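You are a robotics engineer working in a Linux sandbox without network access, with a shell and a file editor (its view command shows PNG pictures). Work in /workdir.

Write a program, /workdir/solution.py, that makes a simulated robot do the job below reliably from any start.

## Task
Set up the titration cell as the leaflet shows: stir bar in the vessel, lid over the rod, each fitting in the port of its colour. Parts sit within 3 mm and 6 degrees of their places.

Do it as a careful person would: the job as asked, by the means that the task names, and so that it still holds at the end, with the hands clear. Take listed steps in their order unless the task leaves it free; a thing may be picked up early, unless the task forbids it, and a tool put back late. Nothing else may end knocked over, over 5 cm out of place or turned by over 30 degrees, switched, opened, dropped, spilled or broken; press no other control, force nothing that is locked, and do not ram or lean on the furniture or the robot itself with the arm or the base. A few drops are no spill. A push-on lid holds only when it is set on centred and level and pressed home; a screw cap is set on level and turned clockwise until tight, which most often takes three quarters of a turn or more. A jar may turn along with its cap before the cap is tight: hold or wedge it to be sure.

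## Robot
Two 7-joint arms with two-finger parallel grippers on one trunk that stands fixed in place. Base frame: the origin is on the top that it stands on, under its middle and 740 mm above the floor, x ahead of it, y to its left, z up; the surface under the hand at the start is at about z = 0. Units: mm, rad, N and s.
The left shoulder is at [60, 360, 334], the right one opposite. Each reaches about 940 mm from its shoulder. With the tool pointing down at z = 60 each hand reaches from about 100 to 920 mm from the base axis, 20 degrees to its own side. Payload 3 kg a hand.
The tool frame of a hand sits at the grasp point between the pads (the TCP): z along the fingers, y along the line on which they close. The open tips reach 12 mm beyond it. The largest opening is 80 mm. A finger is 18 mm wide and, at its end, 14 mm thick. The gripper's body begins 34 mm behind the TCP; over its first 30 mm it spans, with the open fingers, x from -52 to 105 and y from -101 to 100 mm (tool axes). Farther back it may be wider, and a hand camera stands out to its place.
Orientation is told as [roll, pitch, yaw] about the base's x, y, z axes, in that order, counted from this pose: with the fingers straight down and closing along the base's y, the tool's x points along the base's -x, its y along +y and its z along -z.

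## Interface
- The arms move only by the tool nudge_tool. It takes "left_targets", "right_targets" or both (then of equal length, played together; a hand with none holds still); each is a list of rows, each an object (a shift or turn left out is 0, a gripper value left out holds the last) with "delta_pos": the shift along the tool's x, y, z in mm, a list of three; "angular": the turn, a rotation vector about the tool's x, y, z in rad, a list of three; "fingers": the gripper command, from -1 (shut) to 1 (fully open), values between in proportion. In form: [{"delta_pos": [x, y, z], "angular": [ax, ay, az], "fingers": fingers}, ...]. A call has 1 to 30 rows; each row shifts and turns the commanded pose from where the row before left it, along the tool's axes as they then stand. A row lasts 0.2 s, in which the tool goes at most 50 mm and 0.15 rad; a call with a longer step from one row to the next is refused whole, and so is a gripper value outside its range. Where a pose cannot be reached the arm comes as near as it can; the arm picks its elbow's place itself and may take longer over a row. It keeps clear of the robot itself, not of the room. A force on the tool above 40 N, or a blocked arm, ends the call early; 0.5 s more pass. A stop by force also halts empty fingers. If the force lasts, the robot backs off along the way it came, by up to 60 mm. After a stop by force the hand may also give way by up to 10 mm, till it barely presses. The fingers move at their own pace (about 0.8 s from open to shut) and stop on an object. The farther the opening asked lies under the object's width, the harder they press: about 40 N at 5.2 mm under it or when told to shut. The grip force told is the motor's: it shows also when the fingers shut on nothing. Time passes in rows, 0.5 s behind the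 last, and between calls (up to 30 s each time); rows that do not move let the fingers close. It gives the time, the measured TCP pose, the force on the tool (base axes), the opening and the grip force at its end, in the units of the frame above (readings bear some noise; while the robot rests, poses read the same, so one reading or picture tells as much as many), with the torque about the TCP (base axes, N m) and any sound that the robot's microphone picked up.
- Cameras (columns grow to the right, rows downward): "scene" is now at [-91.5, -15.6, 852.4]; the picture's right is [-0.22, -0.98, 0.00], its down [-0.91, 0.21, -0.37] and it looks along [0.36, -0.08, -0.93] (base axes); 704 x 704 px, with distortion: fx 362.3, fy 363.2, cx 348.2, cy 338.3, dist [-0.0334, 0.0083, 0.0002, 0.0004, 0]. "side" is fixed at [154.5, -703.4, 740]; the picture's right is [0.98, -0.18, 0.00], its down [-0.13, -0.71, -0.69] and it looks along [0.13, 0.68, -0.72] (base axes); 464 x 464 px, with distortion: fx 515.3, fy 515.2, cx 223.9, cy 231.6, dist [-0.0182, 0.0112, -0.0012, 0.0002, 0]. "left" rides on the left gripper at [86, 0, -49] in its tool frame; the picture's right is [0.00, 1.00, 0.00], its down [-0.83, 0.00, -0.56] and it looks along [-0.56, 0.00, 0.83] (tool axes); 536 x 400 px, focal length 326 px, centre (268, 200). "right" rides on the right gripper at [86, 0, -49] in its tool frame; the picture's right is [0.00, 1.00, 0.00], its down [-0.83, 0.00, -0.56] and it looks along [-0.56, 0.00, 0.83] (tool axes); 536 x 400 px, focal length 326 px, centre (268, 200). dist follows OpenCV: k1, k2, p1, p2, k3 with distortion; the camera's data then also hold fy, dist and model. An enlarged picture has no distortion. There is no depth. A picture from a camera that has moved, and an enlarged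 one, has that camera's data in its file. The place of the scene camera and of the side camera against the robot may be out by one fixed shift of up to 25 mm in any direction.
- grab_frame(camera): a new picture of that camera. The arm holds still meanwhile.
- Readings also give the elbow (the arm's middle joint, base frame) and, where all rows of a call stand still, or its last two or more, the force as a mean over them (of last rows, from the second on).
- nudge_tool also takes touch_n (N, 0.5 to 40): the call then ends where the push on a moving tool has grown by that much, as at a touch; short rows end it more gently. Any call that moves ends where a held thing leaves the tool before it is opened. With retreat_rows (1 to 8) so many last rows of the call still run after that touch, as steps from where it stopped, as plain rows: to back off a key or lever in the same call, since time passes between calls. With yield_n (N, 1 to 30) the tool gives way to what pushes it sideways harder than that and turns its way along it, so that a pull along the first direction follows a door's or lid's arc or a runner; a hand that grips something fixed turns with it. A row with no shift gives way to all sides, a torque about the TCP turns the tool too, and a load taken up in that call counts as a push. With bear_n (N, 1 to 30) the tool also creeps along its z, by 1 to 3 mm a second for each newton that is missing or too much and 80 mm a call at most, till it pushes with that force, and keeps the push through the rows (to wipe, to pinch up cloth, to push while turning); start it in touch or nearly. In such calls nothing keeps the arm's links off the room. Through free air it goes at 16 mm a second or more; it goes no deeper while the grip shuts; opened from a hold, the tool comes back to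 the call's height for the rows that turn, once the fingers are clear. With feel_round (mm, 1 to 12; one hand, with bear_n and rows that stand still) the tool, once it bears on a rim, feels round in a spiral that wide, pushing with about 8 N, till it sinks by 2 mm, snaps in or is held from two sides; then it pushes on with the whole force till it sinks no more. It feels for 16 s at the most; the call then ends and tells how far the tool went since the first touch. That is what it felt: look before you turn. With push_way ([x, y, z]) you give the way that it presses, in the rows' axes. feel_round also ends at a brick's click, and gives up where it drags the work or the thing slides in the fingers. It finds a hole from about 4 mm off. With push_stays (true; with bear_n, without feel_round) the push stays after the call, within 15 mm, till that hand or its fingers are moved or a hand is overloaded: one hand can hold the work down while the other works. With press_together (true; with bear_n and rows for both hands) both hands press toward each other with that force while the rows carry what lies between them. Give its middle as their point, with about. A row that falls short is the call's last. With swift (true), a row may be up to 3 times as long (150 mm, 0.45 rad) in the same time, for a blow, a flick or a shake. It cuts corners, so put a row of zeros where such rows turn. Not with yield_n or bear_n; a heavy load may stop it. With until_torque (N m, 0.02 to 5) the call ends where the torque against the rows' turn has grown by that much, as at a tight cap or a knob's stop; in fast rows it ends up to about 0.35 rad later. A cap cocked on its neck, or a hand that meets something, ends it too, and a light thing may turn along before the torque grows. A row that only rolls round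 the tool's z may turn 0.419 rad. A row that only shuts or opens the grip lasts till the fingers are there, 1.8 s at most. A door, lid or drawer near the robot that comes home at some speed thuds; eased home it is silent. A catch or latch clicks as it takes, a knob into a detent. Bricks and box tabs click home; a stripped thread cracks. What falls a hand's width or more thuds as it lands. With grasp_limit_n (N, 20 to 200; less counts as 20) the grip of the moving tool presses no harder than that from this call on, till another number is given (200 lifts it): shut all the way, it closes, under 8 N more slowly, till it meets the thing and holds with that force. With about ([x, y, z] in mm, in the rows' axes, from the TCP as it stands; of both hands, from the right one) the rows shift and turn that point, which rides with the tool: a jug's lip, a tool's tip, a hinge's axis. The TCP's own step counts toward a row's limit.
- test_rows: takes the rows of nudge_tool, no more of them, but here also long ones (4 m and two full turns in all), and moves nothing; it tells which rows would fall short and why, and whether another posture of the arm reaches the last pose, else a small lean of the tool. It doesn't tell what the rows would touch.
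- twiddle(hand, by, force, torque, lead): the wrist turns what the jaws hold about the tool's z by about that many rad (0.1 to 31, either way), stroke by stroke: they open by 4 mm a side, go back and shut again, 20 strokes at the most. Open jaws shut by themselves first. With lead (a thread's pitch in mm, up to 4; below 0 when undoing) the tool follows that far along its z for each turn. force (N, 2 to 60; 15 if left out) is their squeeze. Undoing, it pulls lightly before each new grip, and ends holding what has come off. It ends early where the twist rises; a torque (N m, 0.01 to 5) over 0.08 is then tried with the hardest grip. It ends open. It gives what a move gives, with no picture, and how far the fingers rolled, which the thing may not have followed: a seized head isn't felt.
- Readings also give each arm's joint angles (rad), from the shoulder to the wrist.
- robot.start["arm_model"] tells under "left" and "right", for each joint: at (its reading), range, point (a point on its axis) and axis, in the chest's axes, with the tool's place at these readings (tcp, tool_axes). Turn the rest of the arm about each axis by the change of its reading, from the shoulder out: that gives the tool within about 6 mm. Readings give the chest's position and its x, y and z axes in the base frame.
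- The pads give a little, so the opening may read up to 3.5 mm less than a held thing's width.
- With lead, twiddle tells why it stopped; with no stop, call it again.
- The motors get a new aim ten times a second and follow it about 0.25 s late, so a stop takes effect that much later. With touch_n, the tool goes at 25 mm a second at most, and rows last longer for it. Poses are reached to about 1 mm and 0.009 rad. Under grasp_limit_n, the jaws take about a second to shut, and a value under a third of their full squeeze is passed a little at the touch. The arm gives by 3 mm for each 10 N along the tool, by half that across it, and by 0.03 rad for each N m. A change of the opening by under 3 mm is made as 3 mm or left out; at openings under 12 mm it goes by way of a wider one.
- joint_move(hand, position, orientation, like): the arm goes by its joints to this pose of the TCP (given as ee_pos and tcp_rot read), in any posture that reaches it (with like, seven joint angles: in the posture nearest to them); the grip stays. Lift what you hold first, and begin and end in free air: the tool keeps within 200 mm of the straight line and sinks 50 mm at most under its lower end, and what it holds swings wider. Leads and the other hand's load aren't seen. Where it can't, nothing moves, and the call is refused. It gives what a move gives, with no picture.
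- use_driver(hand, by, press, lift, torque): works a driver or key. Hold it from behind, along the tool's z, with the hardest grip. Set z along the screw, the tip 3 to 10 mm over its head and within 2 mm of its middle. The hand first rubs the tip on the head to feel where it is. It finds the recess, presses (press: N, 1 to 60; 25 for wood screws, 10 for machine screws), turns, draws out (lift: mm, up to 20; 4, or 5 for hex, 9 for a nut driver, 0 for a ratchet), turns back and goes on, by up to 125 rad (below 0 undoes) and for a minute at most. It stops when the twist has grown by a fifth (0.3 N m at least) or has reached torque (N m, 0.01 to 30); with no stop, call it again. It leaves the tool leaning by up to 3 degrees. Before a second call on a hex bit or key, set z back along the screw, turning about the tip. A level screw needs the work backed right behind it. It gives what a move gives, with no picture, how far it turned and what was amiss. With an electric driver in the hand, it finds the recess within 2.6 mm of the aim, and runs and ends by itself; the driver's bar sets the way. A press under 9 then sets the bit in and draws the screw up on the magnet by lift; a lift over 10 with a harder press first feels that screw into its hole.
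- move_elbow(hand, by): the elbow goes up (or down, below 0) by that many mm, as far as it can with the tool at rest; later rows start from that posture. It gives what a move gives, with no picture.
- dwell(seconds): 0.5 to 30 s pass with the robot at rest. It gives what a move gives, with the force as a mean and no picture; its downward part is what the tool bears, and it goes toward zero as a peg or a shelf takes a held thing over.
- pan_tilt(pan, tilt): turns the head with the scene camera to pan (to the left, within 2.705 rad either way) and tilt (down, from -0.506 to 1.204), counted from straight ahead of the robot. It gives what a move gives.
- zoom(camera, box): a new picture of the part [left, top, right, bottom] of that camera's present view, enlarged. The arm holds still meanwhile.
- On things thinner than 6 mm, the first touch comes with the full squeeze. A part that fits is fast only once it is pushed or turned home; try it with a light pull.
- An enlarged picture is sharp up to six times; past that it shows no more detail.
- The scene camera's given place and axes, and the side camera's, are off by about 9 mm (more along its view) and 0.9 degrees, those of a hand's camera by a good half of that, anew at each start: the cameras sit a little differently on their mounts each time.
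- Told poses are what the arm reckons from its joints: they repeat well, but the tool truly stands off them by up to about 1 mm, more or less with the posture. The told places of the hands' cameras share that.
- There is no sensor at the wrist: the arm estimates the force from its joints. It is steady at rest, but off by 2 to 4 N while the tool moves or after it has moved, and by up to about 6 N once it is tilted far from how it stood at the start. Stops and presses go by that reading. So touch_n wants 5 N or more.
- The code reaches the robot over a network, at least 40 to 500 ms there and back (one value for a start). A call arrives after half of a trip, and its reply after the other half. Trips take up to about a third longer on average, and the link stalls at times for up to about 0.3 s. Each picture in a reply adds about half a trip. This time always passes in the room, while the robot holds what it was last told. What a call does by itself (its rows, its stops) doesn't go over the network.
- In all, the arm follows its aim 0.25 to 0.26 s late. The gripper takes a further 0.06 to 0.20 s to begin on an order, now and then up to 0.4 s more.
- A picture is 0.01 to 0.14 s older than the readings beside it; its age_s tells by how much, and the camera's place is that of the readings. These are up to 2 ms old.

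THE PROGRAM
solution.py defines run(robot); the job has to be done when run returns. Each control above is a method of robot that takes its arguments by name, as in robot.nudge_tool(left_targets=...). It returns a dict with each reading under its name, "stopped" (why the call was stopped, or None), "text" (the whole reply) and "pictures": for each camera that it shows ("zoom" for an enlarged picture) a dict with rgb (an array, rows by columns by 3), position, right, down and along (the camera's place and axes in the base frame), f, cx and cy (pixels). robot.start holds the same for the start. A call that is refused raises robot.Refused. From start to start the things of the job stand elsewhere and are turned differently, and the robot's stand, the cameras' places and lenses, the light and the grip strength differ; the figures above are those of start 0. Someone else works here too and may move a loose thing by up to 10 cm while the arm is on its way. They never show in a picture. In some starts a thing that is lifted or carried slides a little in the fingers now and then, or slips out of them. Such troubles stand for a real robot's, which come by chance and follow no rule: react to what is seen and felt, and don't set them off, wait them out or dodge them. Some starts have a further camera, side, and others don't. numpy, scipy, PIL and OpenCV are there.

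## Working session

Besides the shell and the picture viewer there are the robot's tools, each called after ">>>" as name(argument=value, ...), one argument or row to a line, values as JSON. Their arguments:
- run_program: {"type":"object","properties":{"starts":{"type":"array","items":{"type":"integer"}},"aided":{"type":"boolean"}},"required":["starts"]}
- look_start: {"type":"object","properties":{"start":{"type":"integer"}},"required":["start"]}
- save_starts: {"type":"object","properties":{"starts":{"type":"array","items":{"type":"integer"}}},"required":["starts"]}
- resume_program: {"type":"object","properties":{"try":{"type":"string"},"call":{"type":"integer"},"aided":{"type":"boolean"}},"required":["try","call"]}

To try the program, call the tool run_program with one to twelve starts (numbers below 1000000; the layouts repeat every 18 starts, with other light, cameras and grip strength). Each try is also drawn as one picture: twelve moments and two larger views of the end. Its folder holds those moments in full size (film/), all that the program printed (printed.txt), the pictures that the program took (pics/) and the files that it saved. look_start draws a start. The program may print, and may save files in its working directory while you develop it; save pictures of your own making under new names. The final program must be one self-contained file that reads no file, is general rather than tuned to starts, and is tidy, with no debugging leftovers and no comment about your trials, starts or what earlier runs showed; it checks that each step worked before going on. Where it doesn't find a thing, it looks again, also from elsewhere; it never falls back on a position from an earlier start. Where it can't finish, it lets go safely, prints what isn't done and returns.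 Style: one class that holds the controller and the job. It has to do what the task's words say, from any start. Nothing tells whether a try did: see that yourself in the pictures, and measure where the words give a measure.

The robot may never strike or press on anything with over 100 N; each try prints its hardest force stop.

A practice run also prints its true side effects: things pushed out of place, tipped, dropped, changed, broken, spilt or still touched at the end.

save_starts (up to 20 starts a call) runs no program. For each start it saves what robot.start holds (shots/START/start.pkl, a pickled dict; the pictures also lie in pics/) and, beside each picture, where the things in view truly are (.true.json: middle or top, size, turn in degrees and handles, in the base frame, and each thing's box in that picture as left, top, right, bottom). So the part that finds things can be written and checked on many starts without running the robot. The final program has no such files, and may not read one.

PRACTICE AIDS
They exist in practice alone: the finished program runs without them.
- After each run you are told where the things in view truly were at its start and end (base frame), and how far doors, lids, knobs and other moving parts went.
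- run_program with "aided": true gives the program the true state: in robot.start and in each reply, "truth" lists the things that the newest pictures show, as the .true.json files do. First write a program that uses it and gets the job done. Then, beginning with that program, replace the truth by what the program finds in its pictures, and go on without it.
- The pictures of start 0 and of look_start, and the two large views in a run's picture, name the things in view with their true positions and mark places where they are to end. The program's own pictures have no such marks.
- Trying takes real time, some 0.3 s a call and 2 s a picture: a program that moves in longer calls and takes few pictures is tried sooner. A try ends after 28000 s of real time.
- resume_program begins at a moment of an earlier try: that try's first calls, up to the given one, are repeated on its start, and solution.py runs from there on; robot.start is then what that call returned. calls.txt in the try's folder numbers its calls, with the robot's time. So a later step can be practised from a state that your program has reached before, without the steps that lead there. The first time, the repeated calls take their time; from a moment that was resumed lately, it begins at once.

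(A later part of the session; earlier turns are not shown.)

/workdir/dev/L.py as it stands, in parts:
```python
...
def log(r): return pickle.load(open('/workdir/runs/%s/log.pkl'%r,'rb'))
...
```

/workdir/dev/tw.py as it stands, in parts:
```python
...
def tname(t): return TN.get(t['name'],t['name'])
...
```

>>> run_program(
  starts=[1000,1001,1002,1003,1004,1005,1006,1007,1008,1009,1010,1011],
)

```text
start 1000: the program ran to its end; ended at 540 s after 338 calls; force stops 0; side effects: none; picture: runs/026_start1000/film.png
truly, at the start (base frame, mm): cell stand middle [224.0, 149.0, 70.0], turned 151.0 degrees; titration vessel middle [441.0, 148.0, 43.0], turned 111.0 degrees; long stir bar middle [371.0, 424.0, 5.0], turned 172.0 degrees; cell lid middle [205.0, 343.0, 19.0], turned -46.0 degrees; electrode sleeve middle [131.0, -46.0, 98.0], turned -57.0 degrees; glass electrode middle [218.0, -180.0, 79.0], turned -57.0 degrees; dosing tip middle [175.0, -113.0, 81.0], turned -57.0 degrees; temperature probe middle [196.0, -147.0, 83.0], turned -57.0 degrees; drying tube middle [240.0, -214.0, 117.0], turned -57.0 degrees; port stopper middle [153.0, -80.0, 107.0], turned -57.0 degrees; leaflet middle [620.0, 94.0, 133.0], turned -90.0 degrees
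truly, at the end (base frame, mm): cell stand middle [224.0, 149.0, 70.0], turned 151.0 degrees; titration vessel middle [230.0, 160.0, 67.0], turned -36.0 degrees; long stir bar middle [230.0, 160.0, 33.0], turned 151.0 degrees; cell lid middle [223.0, 147.0, 121.0], turned 152.0 degrees; electrode sleeve middle [219.0, 138.0, 121.0], turned -148.0 degrees; glass electrode middle [220.0, 138.0, 115.0], turned -162.0 degrees; dosing tip middle [248.0, 142.0, 105.0], turned -12.0 degrees; temperature probe middle [206.0, 164.0, 107.0], turned 47.0 degrees; drying tube middle [253.0, 171.0, 140.0], turned -89.0 degrees; port stopper middle [227.0, 185.0, 131.0], turned -114.0 degrees
lid: the fingers cannot come down beside the lid
lid: the lid slipped out of the fingers
lid: the lid is not where it was
The cell is set up.

start 1001: the program ran to its end; ended at 493 s after 277 calls; force stops 0; side effects: none; picture: runs/026_start1001/film.png
truly, at the start (base frame, mm): cell stand middle [247.0, 62.0, 70.0], turned -78.0 degrees; titration vessel middle [404.0, 79.0, 43.0], turned -171.0 degrees; long stir bar middle [430.0, 201.0, 5.0], turned -114.0 degrees; cell lid middle [388.0, 365.0, 19.0], turned 168.0 degrees; electrode sleeve middle [291.0, -74.0, 98.0], turned -60.0 degrees; glass electrode middle [372.0, -212.0, 79.0], turned -60.0 degrees; dosing tip middle [331.0, -143.0, 81.0], turned -60.0 degrees; temperature probe middle [352.0, -177.0, 83.0], turned -60.0 degrees; drying tube middle [392.0, -246.0, 117.0], turned -60.0 degrees; port stopper middle [311.0, -108.0, 107.0], turned -60.0 degrees; leaflet middle [606.0, 3.0, 133.0], turned -86.0 degrees; keeper disc middle [418.0, -425.0, 12.0], turned -90.0 degrees; leaflet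 middle [622.0, -590.0, 133.0], turned -90.0 degrees; fitting holder middle [342.0, -160.0, 49.0], turned -60.0 degrees; slotted carrier middle [273.0, -425.0, 18.0], turned -90.0 degrees
truly, at the end (base frame, mm): cell stand middle [247.0, 62.0, 70.0], turned -78.0 degrees; titration vessel middle [235.0, 60.0, 67.0], turned -100.0 degrees; long stir bar middle [235.0, 60.0, 33.0], turned -79.0 degrees; cell lid middle [250.0, 62.0, 121.0], turned -79.0 degrees; electrode sleeve middle [260.0, 64.0, 121.0], turned -3.0 degrees; glass electrode middle [260.0, 64.0, 114.0], turned 11.0 degrees; dosing tip middle [238.0, 84.0, 105.0], turned 96.0 degrees; temperature probe middle [247.0, 38.0, 107.0], turned 146.0 degrees; drying tube middle [213.0, 70.0, 140.0], turned 71.0 degrees; port stopper middle [218.0, 41.0, 131.0], turned 22.0 degrees
lid: the lid slipped out of the fingers
lid: the lid is not where it was
The cell is set up.

start 1002: the program ran to its end; ended at 512 s after 286 calls; force stops 0; side effects: none; picture: runs/026_start1002/film.png
truly, at the start (base frame, mm): cell stand middle [409.0, -4.0, 70.0], turned -137.0 degrees; titration vessel middle [257.0, 170.0, 43.0], turned -135.0 degrees; long stir bar middle [461.0, 277.0, 5.0], turned -33.0 degrees; cell lid middle [415.0, 381.0, 19.0], turned -114.0 degrees; electrode sleeve middle [141.0, 36.0, 98.0], turned -84.0 degrees; glass electrode middle [158.0, -124.0, 79.0], turned -84.0 degrees; dosing tip middle [149.0, -44.0, 81.0], turned -84.0 degrees; temperature probe middle [154.0, -84.0, 83.0], turned -84.0 degrees; drying tube middle [162.0, -163.0, 117.0], turned -84.0 degrees; port stopper middle [145.0, -4.0, 107.0], turned -84.0 degrees; leaflet middle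 [615.0, 149.0, 133.0], turned -90.0 degrees; leaflet middle [622.0, -490.0, 133.0], turned -90.0 degrees; keeper disc middle [418.0, -325.0, 12.0], turned -90.0 degrees
truly, at the end (base frame, mm): cell stand middle [409.0, -4.0, 70.0], turned -137.0 degrees; titration vessel middle [401.0, 6.0, 67.0], turned -135.0 degrees; long stir bar middle [401.0, 5.0, 33.0], turned -137.0 degrees; cell lid middle [411.0, -6.0, 121.0], turned -137.0 degrees; electrode sleeve middle [418.0, -14.0, 121.0], turned 164.0 degrees; glass electrode middle [418.0, -14.0, 114.0], turned -47.0 degrees; dosing tip middle [423.0, 15.0, 105.0], turned -96.0 degrees; temperature probe middle [389.0, -17.0, 107.0], turned -92.0 degrees; drying tube middle [397.0, 30.0, 140.0], turned 27.0 degrees; port stopper middle [376.0, 9.0, 131.0], turned -171.0 degrees
The cell is set up.

start 1003: the program ran to its end; ended at 631 s after 387 calls; force stops 0; side effects: none; picture: runs/026_start1003/film.png
truly, at the start (base frame, mm): cell stand middle [416.0, -11.0, 70.0], turned 0.0 degrees; titration vessel middle [246.0, 65.0, 43.0], turned 122.0 degrees; long stir bar middle [344.0, 93.0, 5.0], turned -120.0 degrees; cell lid middle [388.0, 357.0, 19.0], turned -48.0 degrees; electrode sleeve middle [218.0, -100.0, 98.0], turned -97.0 degrees; glass electrode middle [200.0, -259.0, 79.0], turned -97.0 degrees; dosing tip middle [209.0, -179.0, 81.0], turned -97.0 degrees; temperature probe middle [204.0, -219.0, 83.0], turned -97.0 degrees; drying tube middle [195.0, -298.0, 117.0], turned -97.0 degrees; port stopper middle [214.0, -139.0, 107.0], turned -97.0 degrees; leaflet middle [603.0, 83.0, 133.0], turned -89.0 degrees; keeper disc middle [418.0, -475.0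, 12.0], turned -90.0 degrees; leaflet middle [622.0, -640.0, 133.0], turned -90.0 degrees; slotted carrier middle [273.0, -475.0, 18.0], turned -90.0 degrees; fitting holder middle [207.0, -199.0, 49.0], turned -97.0 degrees; basket foot middle [278.0, -640.0, 74.0], turned -90.0 degrees
truly, at the end (base frame, mm): cell stand middle [416.0, -11.0, 70.0], turned 0.0 degrees; titration vessel middle [416.0, -24.0, 67.0], turned -103.0 degrees; long stir bar middle [415.0, -23.0, 33.0], turned 5.0 degrees; cell lid middle [417.0, -9.0, 121.0], turned 0.0 degrees; electrode sleeve middle [417.0, 1.0, 121.0], turned -105.0 degrees; glass electrode middle [417.0, 1.0, 114.0], turned -135.0 degrees; dosing tip middle [393.0, -16.0, 105.0], turned 105.0 degrees; temperature probe middle [440.0, -16.0, 107.0], turned 93.0 degrees; drying tube middle [402.0, -44.0, 140.0], turned 1.0 degrees; port stopper middle [431.0, -44.0, 131.0], turned -41.0 degrees
The cell is set up.

start 1004: the program ran to its end; ended at 549 s after 309 calls; force stops 0; side effects: none; picture: runs/026_start1004/film.png
truly, at the start (base frame, mm): cell stand middle [174.0, 198.0, 70.0], turned -130.0 degrees; titration vessel middle [317.0, 423.0, 43.0], turned -172.0 degrees; long stir bar middle [468.0, 370.0, 5.0], turned 71.0 degrees; cell lid middle [352.0, 293.0, 19.0], turned -95.0 degrees; electrode sleeve middle [275.0, 16.0, 98.0], turned -75.0 degrees; glass electrode middle [316.0, -138.0, 79.0], turned -75.0 degrees; dosing tip middle [296.0, -61.0, 81.0], turned -75.0 degrees; temperature probe middle [306.0, -100.0, 83.0], turned -75.0 degrees; drying tube middle [327.0, -177.0, 117.0], turned -75.0 degrees; port stopper middle [286.0, -22.0, 107.0],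 turned -75.0 degrees; leaflet middle [622.0, 150.0, 133.0], turned -90.0 degrees; fitting holder middle [301.0, -80.0, 49.0], turned -75.0 degrees; keeper disc middle [418.0, -325.0, 12.0], turned -90.0 degrees
truly, at the end (base frame, mm): cell stand middle [174.0, 198.0, 70.0], turned -130.0 degrees; titration vessel middle [165.0, 207.0, 67.0], turned -124.0 degrees; long stir bar middle [165.0, 207.0, 33.0], turned 49.0 degrees; cell lid middle [176.0, 197.0, 121.0], turned -131.0 degrees; electrode sleeve middle [184.0, 191.0, 121.0], turned -10.0 degrees; glass electrode middle [184.0, 191.0, 114.0], turned -141.0 degrees; dosing tip middle [187.0, 220.0, 105.0], turned 24.0 degrees; temperature probe middle [155.0, 184.0, 107.0], turned -87.0 degrees; drying tube middle [159.0, 231.0, 140.0], turned -9.0 degrees; port stopper middle [140.0, 209.0, 131.0], turned -164.0 degrees
stir bar: the stir bar slipped out of the fingers
electrode: the electrode slid in the fingers
The cell is set up.

start 1005: the program ran to its end; ended at 481 s after 290 calls; force stops 0; side effects: none; picture: runs/026_start1005/film.png
truly, at the start (base frame, mm): cell stand middle [414.0, 196.0, 70.0], turned -54.0 degrees; titration vessel middle [209.0, 253.0, 43.0], turned 2.0 degrees; long stir bar middle [466.0, 422.0, 5.0], turned -20.0 degrees; cell lid middle [133.0, 490.0, 19.0], turned 119.0 degrees; electrode sleeve middle [224.0, 116.0, 98.0], turned -84.0 degrees; glass electrode middle [239.0, -43.0, 79.0], turned -84.0 degrees; dosing tip middle [232.0, 36.0, 81.0], turned -84.0 degrees; temperature probe middle [235.0, -3.0, 83.0], turned -85.0 degrees; drying tube middle [243.0, -83.0, 117.0], turned -84.0 degrees; port stopper middle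 [228.0, 76.0, 107.0], turned -84.0 degrees; leaflet middle [622.0, 250.0, 133.0], turned -90.0 degrees; keeper disc middle [418.0, -225.0, 12.0], turned -90.0 degrees
truly, at the end (base frame, mm): cell stand middle [414.0, 196.0, 70.0], turned -54.0 degrees; titration vessel middle [404.0, 188.0, 67.0], turned -127.0 degrees; long stir bar middle [404.0, 189.0, 33.0], turned -53.0 degrees; cell lid middle [417.0, 198.0, 121.0], turned -53.0 degrees; electrode sleeve middle [425.0, 203.0, 121.0], turned -114.0 degrees; glass electrode middle [425.0, 203.0, 114.0], turned -23.0 degrees; dosing tip middle [396.0, 212.0, 105.0], turned -102.0 degrees; temperature probe middle [425.0, 174.0, 107.0], turned -158.0 degrees; drying tube middle [379.0, 188.0, 140.0], turned -84.0 degrees; port stopper middle [397.0, 165.0, 131.0], turned 94.0 degrees
The cell is set up.

start 1006: the program ran to its end; ended at 517 s after 303 calls; force stops 0; side effects: none; picture: runs/026_start1006/film.png
truly, at the start (base frame, mm): cell stand middle [268.0, 165.0, 70.0], turned -173.0 degrees; titration vessel middle [121.0, -131.0, 43.0], turned -135.0 degrees; long stir bar middle [90.0, 192.0, 5.0], turned 55.0 degrees; cell lid middle [248.0, 411.0, 19.0], turned -93.0 degrees; electrode sleeve middle [235.0, -38.0, 98.0], turned -71.0 degrees; glass electrode middle [288.0, -189.0, 79.0], turned -71.0 degrees; dosing tip middle [261.0, -114.0, 81.0], turned -71.0 degrees; temperature probe middle [274.0, -151.0, 83.0], turned -71.0 degrees; drying tube middle [301.0, -227.0, 117.0], turned -71.0 degrees; port stopper middle [248.0, -76.0, 107.0], turned -71.0 degrees; leaflet middle [518.0, -104.0, 133.0], turned -96.0 degrees; fitting holder middle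 [268.0, -133.0, 49.0], turned -71.0 degrees
truly, at the end (base frame, mm): cell stand middle [268.0, 165.0, 70.0], turned -173.0 degrees; titration vessel middle [266.0, 178.0, 67.0], turned -98.0 degrees; long stir bar middle [266.0, 178.0, 33.0], turned -173.0 degrees; cell lid middle [268.0, 163.0, 121.0], turned -173.0 degrees; electrode sleeve middle [269.0, 153.0, 121.0], turned -53.0 degrees; glass electrode middle [269.0, 153.0, 114.0], turned 7.0 degrees; dosing tip middle [290.0, 173.0, 105.0], turned -96.0 degrees; temperature probe middle [243.0, 167.0, 107.0], turned 66.0 degrees; drying tube middle [278.0, 200.0, 140.0], turned -37.0 degrees; port stopper middle [249.0, 196.0, 131.0], turned -26.0 degrees
The cell is set up.

start 1007: the program ran to its end; ended at 496 s after 293 calls; force stops 0; side effects: none; picture: runs/026_start1007/film.png
truly, at the start (base frame, mm): cell stand middle [190.0, 75.0, 70.0], turned 61.0 degrees; titration vessel middle [107.0, 225.0, 43.0], turned 105.0 degrees; long stir bar middle [213.0, 266.0, 5.0], turned 70.0 degrees; cell lid middle [374.0, 142.0, 19.0], turned 154.0 degrees; electrode sleeve middle [346.0, -23.0, 98.0], turned -68.0 degrees; glass electrode middle [405.0, -172.0, 79.0], turned -68.0 degrees; dosing tip middle [375.0, -97.0, 81.0], turned -68.0 degrees; temperature probe middle [390.0, -135.0, 83.0], turned -68.0 degrees; drying tube middle [419.0, -209.0, 117.0], turned -68.0 degrees; port stopper middle [361.0, -60.0, 107.0], turned -68.0 degrees; leaflet middle [622.0, -590.0, 133.0], turned -90.0 degrees; leaflet middle [596.0, 51.0, 133.0], turned -88.0 degrees; keeper disc middle [418.0, -425.0, 12.0], turned -90.0 degrees
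truly, at the end (base frame, mm): cell stand middle [190.0, 75.0, 70.0], turned 61.0 degrees; titration vessel middle [201.0, 69.0, 67.0], turned 163.0 degrees; long stir bar middle [202.0, 69.0, 33.0], turned 61.0 degrees; cell lid middle [188.0, 76.0, 121.0], turned 61.0 degrees; electrode sleeve middle [179.0, 80.0, 121.0], turned -54.0 degrees; glass electrode middle [179.0, 79.0, 114.0], turned 16.0 degrees; dosing tip middle [183.0, 51.0, 105.0], turned -73.0 degrees; temperature probe middle [206.0, 92.0, 107.0], turned -104.0 degrees; drying tube middle [211.0, 45.0, 140.0], turned -149.0 degrees; port stopper middle [226.0, 71.0, 131.0], turned -26.0 degrees
The cell is set up.

start 1008: the program ran to its end; ended at 480 s after 303 calls; force stops 0; side effects: none; picture: runs/026_start1008/film.png
truly, at the start (base frame, mm): cell stand middle [249.0, -35.0, 70.0], turned -105.0 degrees; titration vessel middle [397.0, 10.0, 43.0], turned 157.0 degrees; long stir bar middle [457.0, 176.0, 5.0], turned -100.0 degrees; cell lid middle [146.0, 184.0, 19.0], turned -161.0 degrees; electrode sleeve middle [214.0, -216.0, 98.0], turned -69.0 degrees; glass electrode middle [270.0, -366.0, 79.0], turned -69.0 degrees; dosing tip middle [242.0, -291.0, 81.0], turned -69.0 degrees; temperature probe middle [256.0, -328.0, 83.0], turned -69.0 degrees; drying tube middle [285.0, -403.0, 117.0], turned -69.0 degrees; port stopper middle [228.0, -254.0, 107.0], turned -69.0 degrees; leaflet middle [580.0, -74.0, 133.0], turned -87.0 degrees; keeper disc middle [418.0, -525.0, 12.0], turned -90.0 degrees; slotted carrier middle [273.0, -525.0, 18.0], turned -90.0 degrees; fitting holder middle [249.0, -310.0, 49.0], turned -69.0 degrees; leaflet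 middle [621.0, -690.0, 133.0], turned -90.0 degrees; basket foot middle [278.0, -690.0, 74.0], turned -90.0 degrees
truly, at the end (base frame, mm): cell stand middle [249.0, -35.0, 70.0], turned -105.0 degrees; titration vessel middle [237.0, -31.0, 67.0], turned -157.0 degrees; long stir bar middle [239.0, -32.0, 33.0], turned 75.0 degrees; cell lid middle [251.0, -35.0, 121.0], turned -105.0 degrees; electrode sleeve middle [261.0, -38.0, 121.0], turned 28.0 degrees; glass electrode middle [261.0, -38.0, 114.0], turned -3.0 degrees; dosing tip middle [250.0, -11.0, 105.0], turned 29.0 degrees; temperature probe middle [238.0, -56.0, 107.0], turned 56.0 degrees; drying tube middle [221.0, -12.0, 140.0], turned -136.0 degrees; port stopper middle [214.0, -40.0, 131.0], turned 74.0 degrees
temperature probe: the temperature probe slid in the fingers
The cell is set up.

start 1009: the program ran to its end; ended at 511 s after 304 calls; force stops 0; side effects: none; picture: runs/026_start1009/film.png
truly, at the start (base frame, mm): cell stand middle [402.0, 312.0, 70.0], turned -121.0 degrees; titration vessel middle [202.0, 300.0, 43.0], turned 165.0 degrees; long stir bar middle [508.0, 554.0, 5.0], turned 59.0 degrees; cell lid middle [281.0, 499.0, 19.0], turned 119.0 degrees; electrode sleeve middle [198.0, 148.0, 98.0], turned -104.0 degrees; glass electrode middle [159.0, -8.0, 79.0], turned -104.0 degrees; dosing tip middle [178.0, 70.0, 81.0], turned -104.0 degrees; temperature probe middle [168.0, 31.0, 83.0], turned -104.0 degrees; drying tube middle [149.0, -46.0, 117.0], turned -104.0 degrees; port stopper middle [188.0, 109.0, 107.0], turned -104.0 degrees; leaflet middle [613.0, 223.0, 133.0], turned -88.0 degrees; fitting holder middle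 [173.0, 51.0, 49.0], turned -104.0 degrees
truly, at the end (base frame, mm): cell stand middle [402.0, 312.0, 70.0], turned -121.0 degrees; titration vessel middle [391.0, 319.0, 67.0], turned -16.0 degrees; long stir bar middle [391.0, 318.0, 33.0], turned 59.0 degrees; cell lid middle [404.0, 311.0, 121.0], turned -121.0 degrees; electrode sleeve middle [412.0, 306.0, 121.0], turned -60.0 degrees; glass electrode middle [412.0, 306.0, 114.0], turned 104.0 degrees; dosing tip middle [409.0, 335.0, 105.0], turned -135.0 degrees; temperature probe middle [385.0, 295.0, 107.0], turned 105.0 degrees; drying tube middle [381.0, 342.0, 140.0], turned -153.0 degrees; port stopper middle [365.0, 317.0, 131.0], turned -163.0 degrees
vessel: the fingers cannot come down beside the vessel
vessel: the fingers cannot come down beside the vessel
stir bar: the stir bar is not where it was
The cell is set up.

start 1010: the program ran to its end; ended at 535 s after 260 calls; force stops 0; side effects: none; picture: runs/026_start1010/film.png
truly, at the start (base frame, mm): cell stand middle [336.0, 75.0, 70.0], turned -73.0 degrees; titration vessel middle [371.0, -79.0, 43.0], turned 58.0 degrees; long stir bar middle [394.0, 236.0, 5.0], turned 91.0 degrees; cell lid middle [172.0, 237.0, 19.0], turned 21.0 degrees; electrode sleeve middle [246.0, -74.0, 98.0], turned -110.0 degrees; glass electrode middle [191.0, -224.0, 79.0], turned -110.0 degrees; dosing tip middle [218.0, -149.0, 81.0], turned -110.0 degrees; temperature probe middle [205.0, -186.0, 83.0], turned -110.0 degrees; drying tube middle [178.0, -262.0, 117.0], turned -110.0 degrees; port stopper middle [232.0, -111.0, 107.0], turned -110.0 degrees; leaflet middle [599.0, -128.0, 133.0], turned -91.0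 degrees; keeper disc middle [418.0, -525.0, 12.0], turned -90.0 degrees; fitting holder middle [212.0, -168.0, 49.0], turned -110.0 degrees
truly, at the end (base frame, mm): cell stand middle [336.0, 75.0, 70.0], turned -73.0 degrees; titration vessel middle [324.0, 71.0, 67.0], turned 164.0 degrees; long stir bar middle [324.0, 70.0, 33.0], turned 108.0 degrees; cell lid middle [338.0, 76.0, 121.0], turned -73.0 degrees; electrode sleeve middle [347.0, 79.0, 121.0], turned -178.0 degrees; glass electrode middle [347.0, 79.0, 114.0], turned -13.0 degrees; dosing tip middle [324.0, 97.0, 105.0], turned 55.0 degrees; temperature probe middle [338.0, 51.0, 107.0], turned 137.0 degrees; drying tube middle [300.0, 80.0, 140.0], turned -88.0 degrees; port stopper middle [309.0, 52.0, 131.0], turned 69.0 degrees
The cell is set up.

start 1011: the program ran to its end; ended at 482 s after 297 calls; force stops 0; side effects: none; picture: runs/026_start1011/film.png
truly, at the start (base frame, mm): cell stand middle [400.0, -61.0, 70.0], turned -156.0 degrees; titration vessel middle [416.0, 239.0, 43.0], turned 66.0 degrees; long stir bar middle [195.0, 210.0, 5.0], turned 20.0 degrees; cell lid middle [190.0, 405.0, 19.0], turned 175.0 degrees; electrode sleeve middle [170.0, 42.0, 98.0], turned -87.0 degrees; glass electrode middle [179.0, -117.0, 79.0], turned -87.0 degrees; dosing tip middle [174.0, -37.0, 81.0], turned -87.0 degrees; temperature probe middle [176.0, -77.0, 83.0], turned -87.0 degrees; drying tube middle [181.0, -157.0, 117.0], turned -87.0 degrees; port stopper middle [172.0, 3.0, 107.0], turned -87.0 degrees; leaflet middle [618.0, 78.0, 133.0], turned -92.0 degrees; keeper disc middle [418.0, -425.0, 12.0], turned -90.0 degrees; leaflet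 middle [622.0, -590.0, 133.0], turned -90.0 degrees
truly, at the end (base frame, mm): cell stand middle [400.0, -61.0, 70.0], turned -156.0 degrees; titration vessel middle [396.0, -49.0, 67.0], turned 58.0 degrees; long stir bar middle [396.0, -50.0, 33.0], turned 25.0 degrees; cell lid middle [402.0, -64.0, 121.0], turned -156.0 degrees; electrode sleeve middle [406.0, -72.0, 121.0], turned -34.0 degrees; glass electrode middle [406.0, -72.0, 114.0], turned 144.0 degrees; dosing tip middle [420.0, -47.0, 105.0], turned -115.0 degrees; temperature probe middle [377.0, -67.0, 107.0], turned -126.0 degrees; drying tube middle [400.0, -26.0, 140.0], turned -6.0 degrees; port stopper middle [373.0, -37.0, 131.0], turned 120.0 degrees
lid: the lid slipped out of the fingers
dosing tip: the dosing tip slipped out of the fingers
The cell is set up.
```

```bash
cd /workdir; cp solution.py final_v1.py; ls runs/026_start1000 runs/026_start1000/film | head -40; head -c 600 runs/026_start1000/calls.txt; cat dev/z2.py
```

```text
runs/026_start1000:
calls.txt
film
film.png
pics
printed.txt
solution.py

runs/026_start1000/film:
00_0s.png
01_24s.png
02_64s.png
03_86s.png
04_134s.png
05_168s.png
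06_210s.png
07_247s.png
08_310s.png
09_389s.png
10_459s.png
11_540s.png
1 2.8 s joint_move
2 4.2 s joint_move
3 6.4 s joint_move
4 6.5 s grab_frame
5 6.7 s grab_frame
6 10.8 s joint_move
7 10.9 s grab_frame
8 12.6 s joint_move
9 12.7 s grab_frame
10 14.4 s joint_move
11 14.5 s grab_frame
12 16.1 s joint_move
13 16.2 s grab_frame
14 19.2 s joint_move
15 21.2 s joint_move
16 21.3 s grab_frame
17 24.1 s joint_move
18 24.2 s grab_frame
19 27.1 s joint_move
20 27.2 s grab_frame
21 29.0 s joint_move
22 29.1 s grab_frame
23 49.6 s joint_move
24 53.6 s joint_move
25 53.7 s grab_frame
26 57.4 s joint_move
27 57.5 s grab_frame
28 61.1 s joint_move
29 61.2 s grab_frame
30 64from L import *
# final errors against the stand, and the steps in which lid/vessel/stand moved after the lid was on
for d in sorted(glob.glob('/workdir/runs/'+sys.argv[1])):
    r=os.path.basename(d)
    if not os.path.exists(d+'/log.pkl'): continue
    L=log(r); K={}; o=[]; last=None; cur=None
    for i,e in enumerate(L):
        if 'state' in e:
            st=unplain(e['state']); done=st['done']; cur=[l.name for l in st['load'].values() if l] or cur
        for t in e.get('reply',{}).get('truth',None) or []: K[tname(t)]=t
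        if 'lid' in K and K['lid']['foot_top_z'][0] in (102,103,101):
            p=tpose(K['lid']); 
            if last is None: last=p; first=p
            if apart(p,last)>1.45: o.append('%d %s %s %.1f'%(i,cur[0][:5],e['stack'][0][:3]+'<'+e['stack'][1],apart(p,last))); last=p
    if last is None: print(r,'no lid'); continue
    S=tpose(K['stand']); E={n:chain(inverse(chain(S,PARTS[n].seat)),tpose(K[n])) for n in PARTS}
    print(r[:3],r[9:],'lid first %.1f end %.1f yaw %.0f | vessel %.1f bar %.1f | fittings max %.1f'%(apart(first,S),np.hypot(*E['lid'].p[:2]),np.degrees(yaw_of(E['lid'])),np.hypot(*E['vessel'].p[:2]),np.hypot(*E['stir bar'].p[:2]),max(np.hypot(*E[n].p[:2]) for n in FITTINGS if abs(E[n].p[2])<5 or n=='sleeve')),o)
```

```bash
cd /workdir/dev; cat > aa1.py <<'E'
from S import *
for r,n in [('025_start134','vessel'),('025_start137','dosing tip'),('023_start94','drying tube'),('023_start96','drying tube'),('023_start99','drying tube'),('023_start101','drying tube'),('021_start71','electrode')]:
    L=log(r); last=None; k=[]
    for i,e in enumerate(L):
        for t in e.get('reply',{}).get('truth',None) or []:
            if tname(t)==n: last=t; 
            if tname(t)==n and 'pic' in e: k.append(i)
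    print(r,len(L),{a:b for a,b in last.items()},k[-30:])
E
OMP_NUM_THREADS=1 python3 aa1.py; cat z5.py; cat p1.py pall.sh
```

```text
025_start134 644 {'name': 'titration vessel', 'centre': [122.0, 174.0, 36.0], 'size': [72.0, 72.0, 85.0], 'yaw': 16.0, 'tilt': 90, 'foot_top_z': [-13.0, 85.0]} [544, 547, 550, 552, 557, 562, 568, 570, 572, 574, 577, 579, 582, 585, 588, 590, 595, 600, 606, 608, 610, 612, 615, 618, 621, 624, 628, 631, 636, 641]
025_start137 749 {'name': 'dosing tip', 'centre': [402.0, 75.0, 7.0], 'size': [15.0, 15.0, 124.0], 'yaw': 107.0, 'tilt': 90, 'foot_top_z': [-3.0, 17.0]} [671, 673, 676, 678, 680, 685, 688, 690, 692, 694, 697, 699, 702, 704, 707, 709, 711, 716, 719, 721, 723, 725, 728, 730, 732, 734, 737, 739, 741, 746]
023_start94 321 {'name': 'drying tube', 'centre': [507.0, 174.0, 8.0], 'size': [16.0, 16.0, 74.0], 'yaw': -3.0, 'tilt': 90, 'foot_top_z': [-1.0, 17.0]} [217, 222, 224, 229, 233, 235, 240, 243, 246, 249, 252, 255, 259, 262, 265, 268, 271, 273, 276, 281, 284, 289, 292, 294, 300, 302, 307, 310, 312, 317]
023_start96 321 {'name': 'drying tube', 'centre': [125.0, 15.0, 8.0], 'size': [16.0, 16.0, 74.0], 'yaw': -81.0, 'tilt': 90, 'foot_top_z': [0.0, 16.0]} [229, 234, 237, 239, 244, 248, 250, 255, 258, 260, 265, 267, 269, 271, 273, 275, 277, 279, 281, 283, 286, 288, 290, 295, 301, 303, 308, 311, 313, 318]
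023_start99 322 {'name': 'drying tube', 'centre': [487.0, -121.0, 8.0], 'size': [16.0, 16.0, 74.0], 'yaw': -18.0, 'tilt': 90, 'foot_top_z': [-1.0, 17.0]} [221, 227, 229, 234, 238, 240, 245, 248, 252, 254, 256, 258, 260, 262, 265, 268, 270, 272, 275, 277, 282, 287, 291, 293, 299, 301, 306, 310, 312, 317]
023_start101 308 {'name': 'drying tube', 'centre': [489.0, -759.0, 8.0], 'size': [16.0, 16.0, 74.0], 'yaw': -173.0, 'tilt': 90, 'foot_top_z': [0.0, 16.0]} [208, 213, 216, 218, 223, 228, 230, 235, 239, 241, 246, 249, 252, 255, 258, 261, 264, 266, 268, 270, 273, 275, 277, 282, 288, 290, 295, 298, 300, 305]
021_start71 397 {'name': 'glass electrode', 'centre': [118.0, 27.0, 25.0], 'size': [16.0, 16.0, 133.0], 'yaw': -137.0, 'tilt': 71, 'foot_top_z': [-5.0, 56.0]} [295, 300, 303, 305, 310, 314, 316, 321, 324, 326, 331, 334, 336, 341, 344, 346, 362, 365, 367, 369, 371, 373, 376, 378, 380, 382, 385, 387, 389, 394]
from S import *
# crops of a lying thing in logged pictures
r,name=sys.argv[1:3]; a,b=int(sys.argv[3]),int(sys.argv[4]); L=log(r); ims=[]; t=None
for i,e in enumerate(L):
    for x in e.get('reply',{}).get('truth',None) or []:
        if tname(x)==name: t=x
    if a<=i<b and 'pic' in e and t:
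        c,v=cv(e); p=c.pixels(v,np.array(t['centre'])); d=np.linalg.norm(c.eye(v).p-t['centre'])
        if 20<p[0]<516 and 20<p[1]<380:
            h=85*326/d; k=130/h
            o=cv2.warpAffine(np.uint8(v.rgb[...,::-1]-10),np.array([[k,0,-k*(p[0]-h)],[0,k,-k*(p[1]-h)]]),(260,260),flags=cv2.INTER_CUBIC)
            cv2.putText(o,'%d d%.0f'%(i,d),(3,14),0,.45,(0,255,255),1); ims.append(o)
print(t,len(ims)); mont(ims[:18],6,'/workdir/v/a.png',260,260)
import sys,time; sys.path.insert(0,'/workdir/dev')
import kin
exec(''.join(open('/workdir/'+f).read() for f in('src/a_head.py','src/b_motion.py','src/c_plan.py','dev/tw.py')))
np.set_printoptions(precision=2,suppress=True,linewidth=200)
class Rb: pass
for s in eval(sys.argv[1]):
    r=Rb(); r.start=dict(kin.load(s)); T={**kin.truth(s+18),**kin.truth(s)}; c=TitrationCell(r); c.is_bare=lambda s:True
    c.walls,c.leaflets=room_of(s)
    for t in T.values():
        if tname(t) in('stand','vessel','stir bar','lid','holder'): c.at[tname(t)]=tpose(t)
    if 'holder' not in c.at:
        for t in T.values():
            if tname(t) in FITTINGS: c.at['holder']=chain(tpose(t),upright(-PARTS[tname(t)].slot,0,-tpose(t).p[2]))
    print('start',s,c.walls,'stand',c.at['stand'].p[:2])
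    def go(h,q):
        try: n=len(c.route(h,q,24) or c.route(h,q,10))
        except TypeError:
            a=c.joints(h); print(a,q,c.tool_at(h,a).p,c.tool_at(h,q).p,c.load[h] and c.load[h].name,np.array(c.gaps(h,np.array([a,q]),c.tip_balls(c.reading[h+'_opening'],c.load[h])))); raise Setback('no free way')
        c.reading[h+'_joint angles']=q; return n-1
    try: print('  park',go('left',PARKED),go('right',PARKED))
    except Setback as e: print('  ',e)
    for n in PARTS:
        t0=time.time()
        if c.whereabouts(n) is None: print('  FAIL no truth',n); c.done.append(n); c.at[n]=c.seat(n); continue
        try:
          for k in range(2):
            _,way,g,spot=c.plan(n); h=way.hand; o=HANDS[h=='left']; k0=go(o,PARKED); k1=go(h,way.above); c.load[h]=Load(n,inverse(g)); c.reading[h+'_opening']=PARTS[n].width
            d=c.ways_down(h,n,g,[spot] if spot else c.goals(n,g),{})[0]
            k2=go(h,d.above); c.load[h]=None
            print('  %-9.9s %s z%+.0f tilt %.2f take %.1f put %.1f legs %d %d %s %.1fs'%(n,h[0],g.p[2]-PARTS[n].tips[0]-12,np.arccos(-g.R[2,2]),way.cost,d.cost,k1,k2,'RELAY %s'%spot.p if spot else 'ends'*bool(c.by_its_ends(n,g)),time.time()-t0))
            c.at[n]=chain(d.pose,inverse(g))
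            if not spot: break
        except Setback as e: print('  ',n,'FAIL',e); c.load=dict.fromkeys(HANDS)
        c.done.append(n); c.at[n]=c.seat(n)
cd /workdir; (python3 dev/p1.py 'range(0,9)' > /tmp/p1a.txt 2>&1 &  python3 dev/p1.py 'range(9,18)' > /tmp/p1b.txt 2>&1; wait); cat /tmp/p1a.txt /tmp/p1b.txt | awk '/start/{printf "\n%s:",$2; next} /FAIL|Error|no free|RELAY|tilt 0.[3-9]|take ([7-9]|[0-9][0-9])|put ([7-9]|[0-9][0-9])/{gsub(/ +/," "); gsub(/legs . ./,""); printf "%s;",$0}'
```

```bash
cd /workdir/dev; export OMP_NUM_THREADS=1; python3 z5.py 025_start134 vessel 40 200; cp ../v/a.png ../v/b.png; python3 z5.py 025_start137 'dosing tip' 190 300; cp ../v/a.png ../v/c.png; python3 z5.py 021_start71 electrode 280 397
```

```text
{'name': 'titration vessel', 'centre': [122.0, 174.0, 36.0], 'size': [72.0, 72.0, 85.0], 'yaw': 16.0, 'tilt': 90, 'foot_top_z': [-13.0, 85.0]} 18
{'name': 'dosing tip', 'centre': [402.0, 75.0, 7.0], 'size': [15.0, 15.0, 124.0], 'yaw': 107.0, 'tilt': 90, 'foot_top_z': [-3.0, 17.0]} 15
{'name': 'glass electrode', 'centre': [118.0, 27.0, 25.0], 'size': [16.0, 16.0, 133.0], 'yaw': -137.0, 'tilt': 71, 'foot_top_z': [-5.0, 56.0]} 16
```

View /workdir/v/b.png

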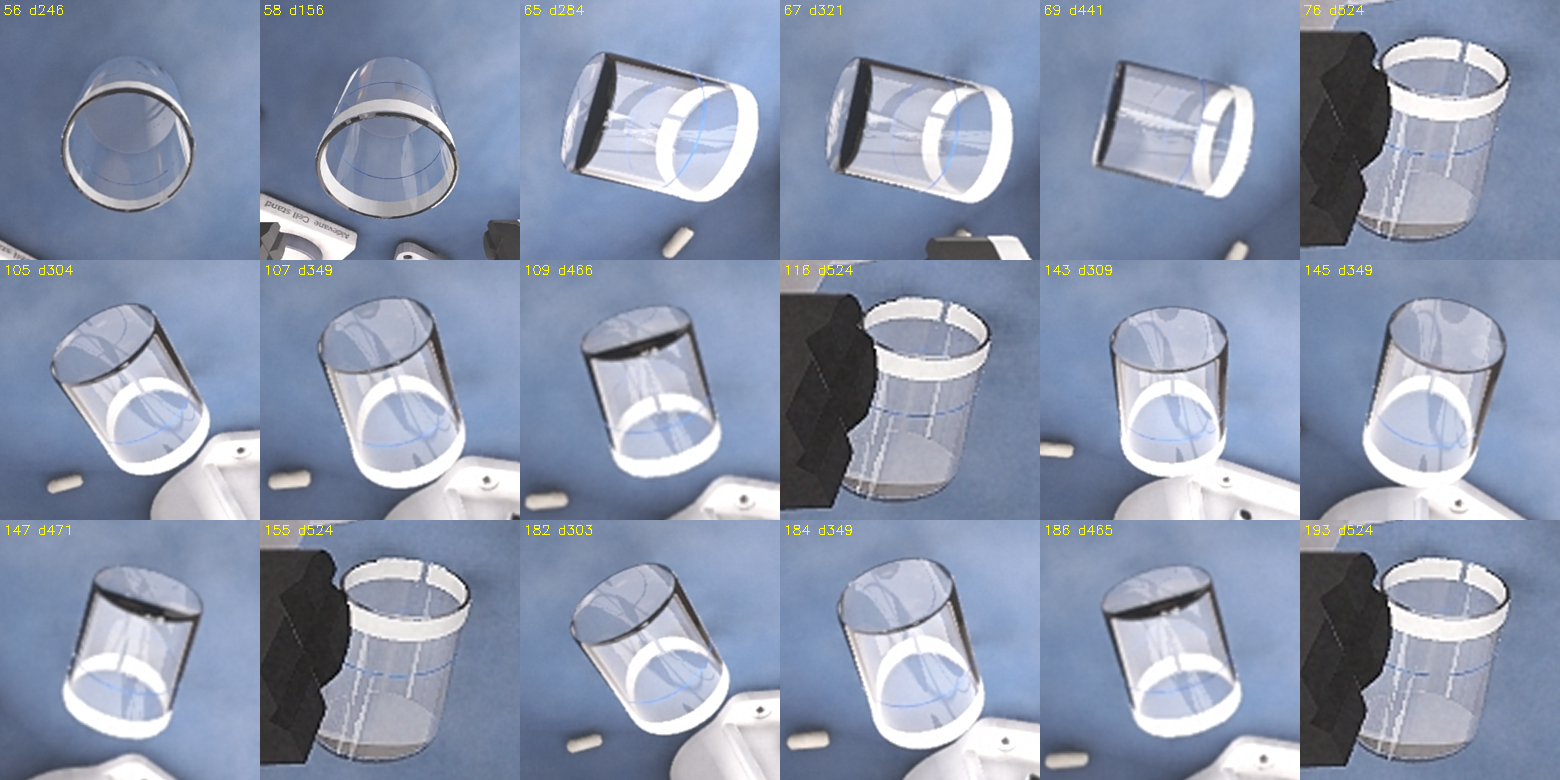

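View /workdir/v/c.png

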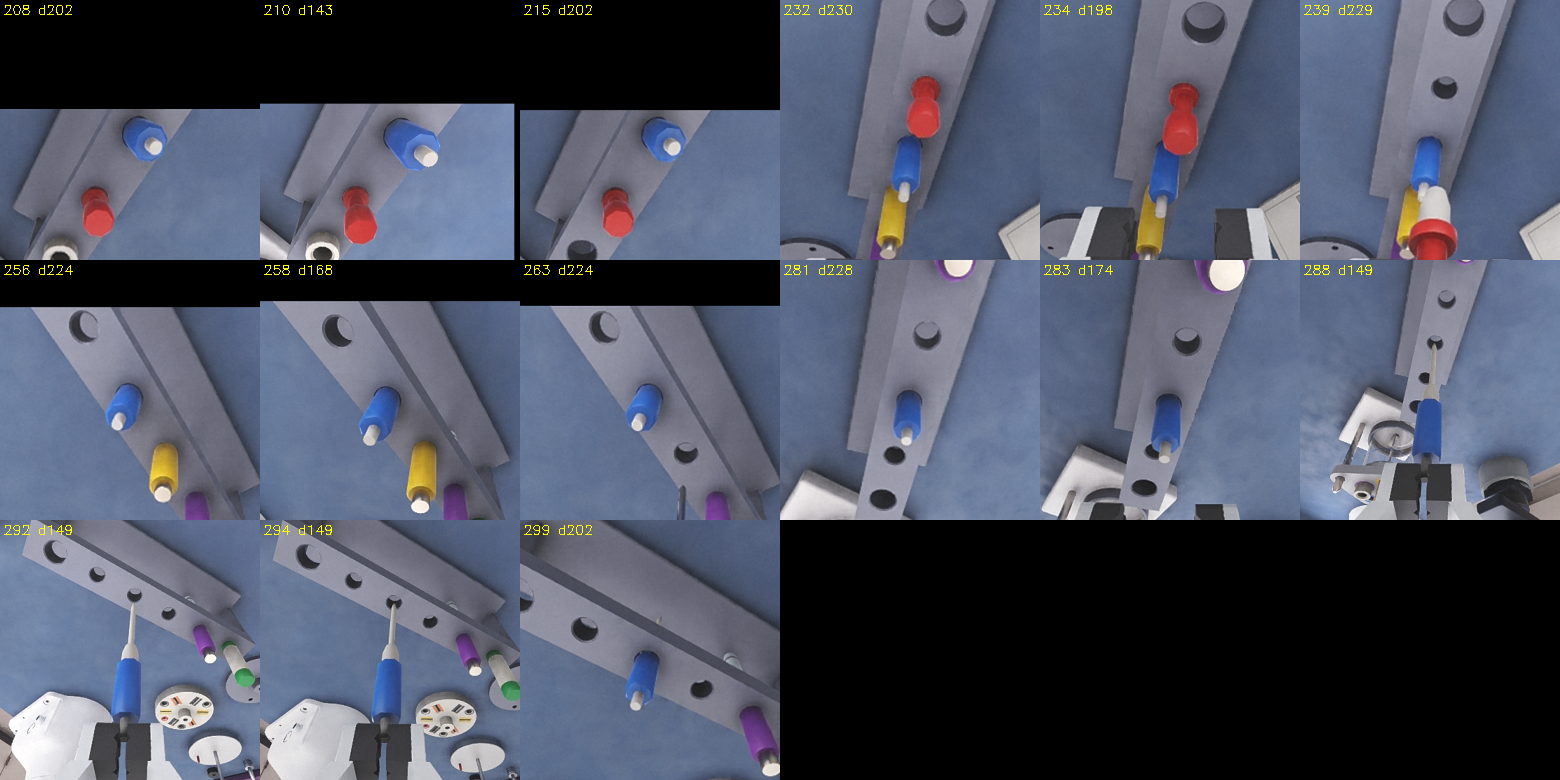

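View /workdir/v/a.png

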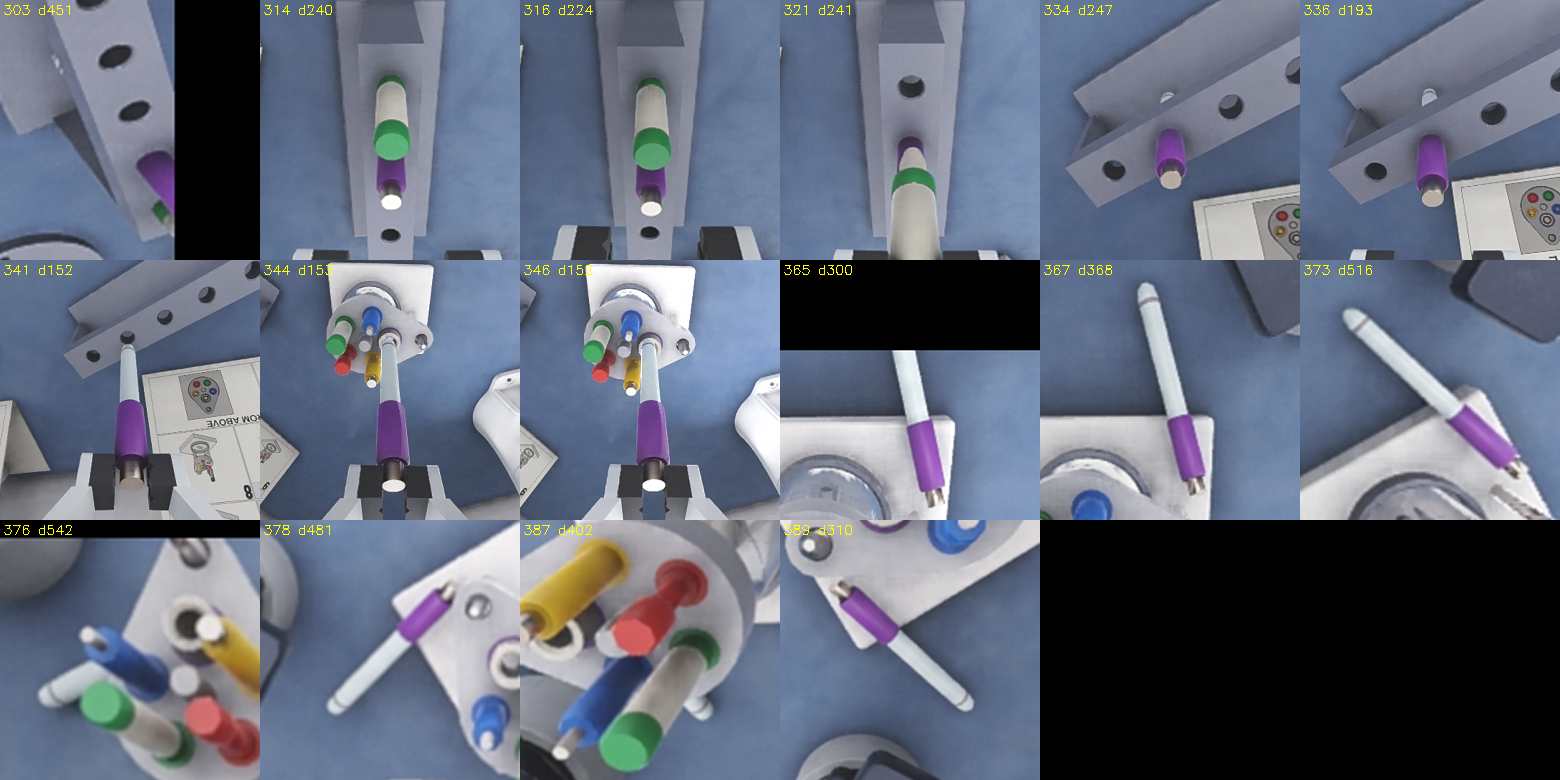

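```bash
cd /workdir/dev; export OMP_NUM_THREADS=1; cat z4.py; python3 z4.py 2>&1 | tail -40; grep -h "^slid" ../runs/02[1-5]*/printed.txt | cut -c1-80 | sort | head -60
```

```text
from L import *
for d in sorted(glob.glob('/workdir/runs/'+sys.argv[1])):
    if not os.path.exists(d+'/log.pkl') or 'slipped' not in open(d+'/printed.txt').read(): continue
    r=os.path.basename(d); L=log(r); last={}; o=[]
    for i,e in enumerate(L):
        R=e.get('reply',{})
        for h in HANDS:
            if h+'_opening' not in R: continue
            if h in last and last[h][1]>7 and R[h+'_opening']<3 and e['stack'][0]!='set_fingers':
                o.append('%d %s w%.0f z%.0f>%.0f dt%.1f/%d %s'%(i,'<'.join(e['stack'][1:3]),last[h][1],last[h][0],R[h+'_ee_pos'][2],R['t']-last[h][2],len(e['args'].get(h+'_targets',[])),R.get('sound','')))
            last[h]=(R[h+'_ee_pos'][2],R[h+'_opening'],R['t'])
    print(r,*o,sep=' | ')
Traceback (most recent call last):
  File "/workdir/dev/z4.py", line 2, in <module>
    for d in sorted(glob.glob('/workdir/runs/'+sys.argv[1])):
                                               ~~~~~~~~^^^
IndexError: list index out of range
slid dosing tip False [ 0.   0.  12.7] [0. 0. 0.] call 293
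slid dosing tip False [ 0.   0.  16.4] [0. 0. 0.] call 289
slid dosing tip False [0. 0. 0.] [0. 0. 0.] call 295
slid dosing tip True [0.  0.  7.3] [0. 0. 0.] call 237
slid electrode [ 0.   0.  13.4] [0. 0. 0.] call 342
slid electrode [0.  0.  9.4] [0. 0. 0.] call 345
slid lid False [ 1.8 -0.3  1.2] [-0. -2. -1.] call 115
slid lid False [-0.8  0.3  1. ] [0. 4. 2.] call 147
slid temperature probe False [ 0.3 -0.   2.5] [ 0. -5.  0.] call 272
```

```bash
cd /workdir/dev; export OMP_NUM_THREADS=1; python3 z4.py '02*' 2>&1 | tail -40; ls ../runs | wc -l; ls -d ../runs/02* | wc -l; du -sh ../runs; df -h /workdir | tail -1
```

```text
020_start54 | 191 withdraw<take w12 z33>140 dt2.2/12 
020_start59 | 91 withdraw<take w9 z14>153 dt2.4/14 
020_start62 | 255 withdraw<take w12 z33>83 dt1.4/13 
021_start66 | 136 withdraw<take w12 z33>137 dt2.1/12 
021_start70 | 270 withdraw<take w15 z133>192 dt1.4/8 
021_start71 | 132 withdraw<take w9 z15>215 dt3.7/14 
023_start101 | 118 withdraw<take w12 z33>91 dt1.4/12 
023_start105 | 87 withdraw<take w9 z15>134 dt2.1/14 
023_start107 | 241 withdraw<take w14 z128>191 dt1.4/8  | 312 withdraw<take w15 z123>181 dt1.5/8 
023_start91 | 124 reach<come_above w12 z214>249 dt2.9/0 
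023_start93 | 77 withdraw<take w29 z15>106 dt1.8/14  | 114 withdraw<take w12 z35>90 dt1.4/5  | 126 <genexpr><travel w12 z94>97 dt4.6/3 
023_start98 | 200 withdraw<take w14 z128>187 dt1.3/8 
024_start115 | 268 withdraw<take w15 z123>219 dt2.1/8 
025_start132 | 101 withdraw<take w9 z14>63 dt1.5/14  | 142 withdraw<take w12 z35>104 dt1.9/7 
025_start134 | 62 withdraw<take w71 z70>199 dt2.5/11 
025_start137 | 325 reach<come_above w14 z334>324 dt1.7/0 
118
76
5.2G	../runs
/dev/vda        252G  6.9G   75G   9% /
```

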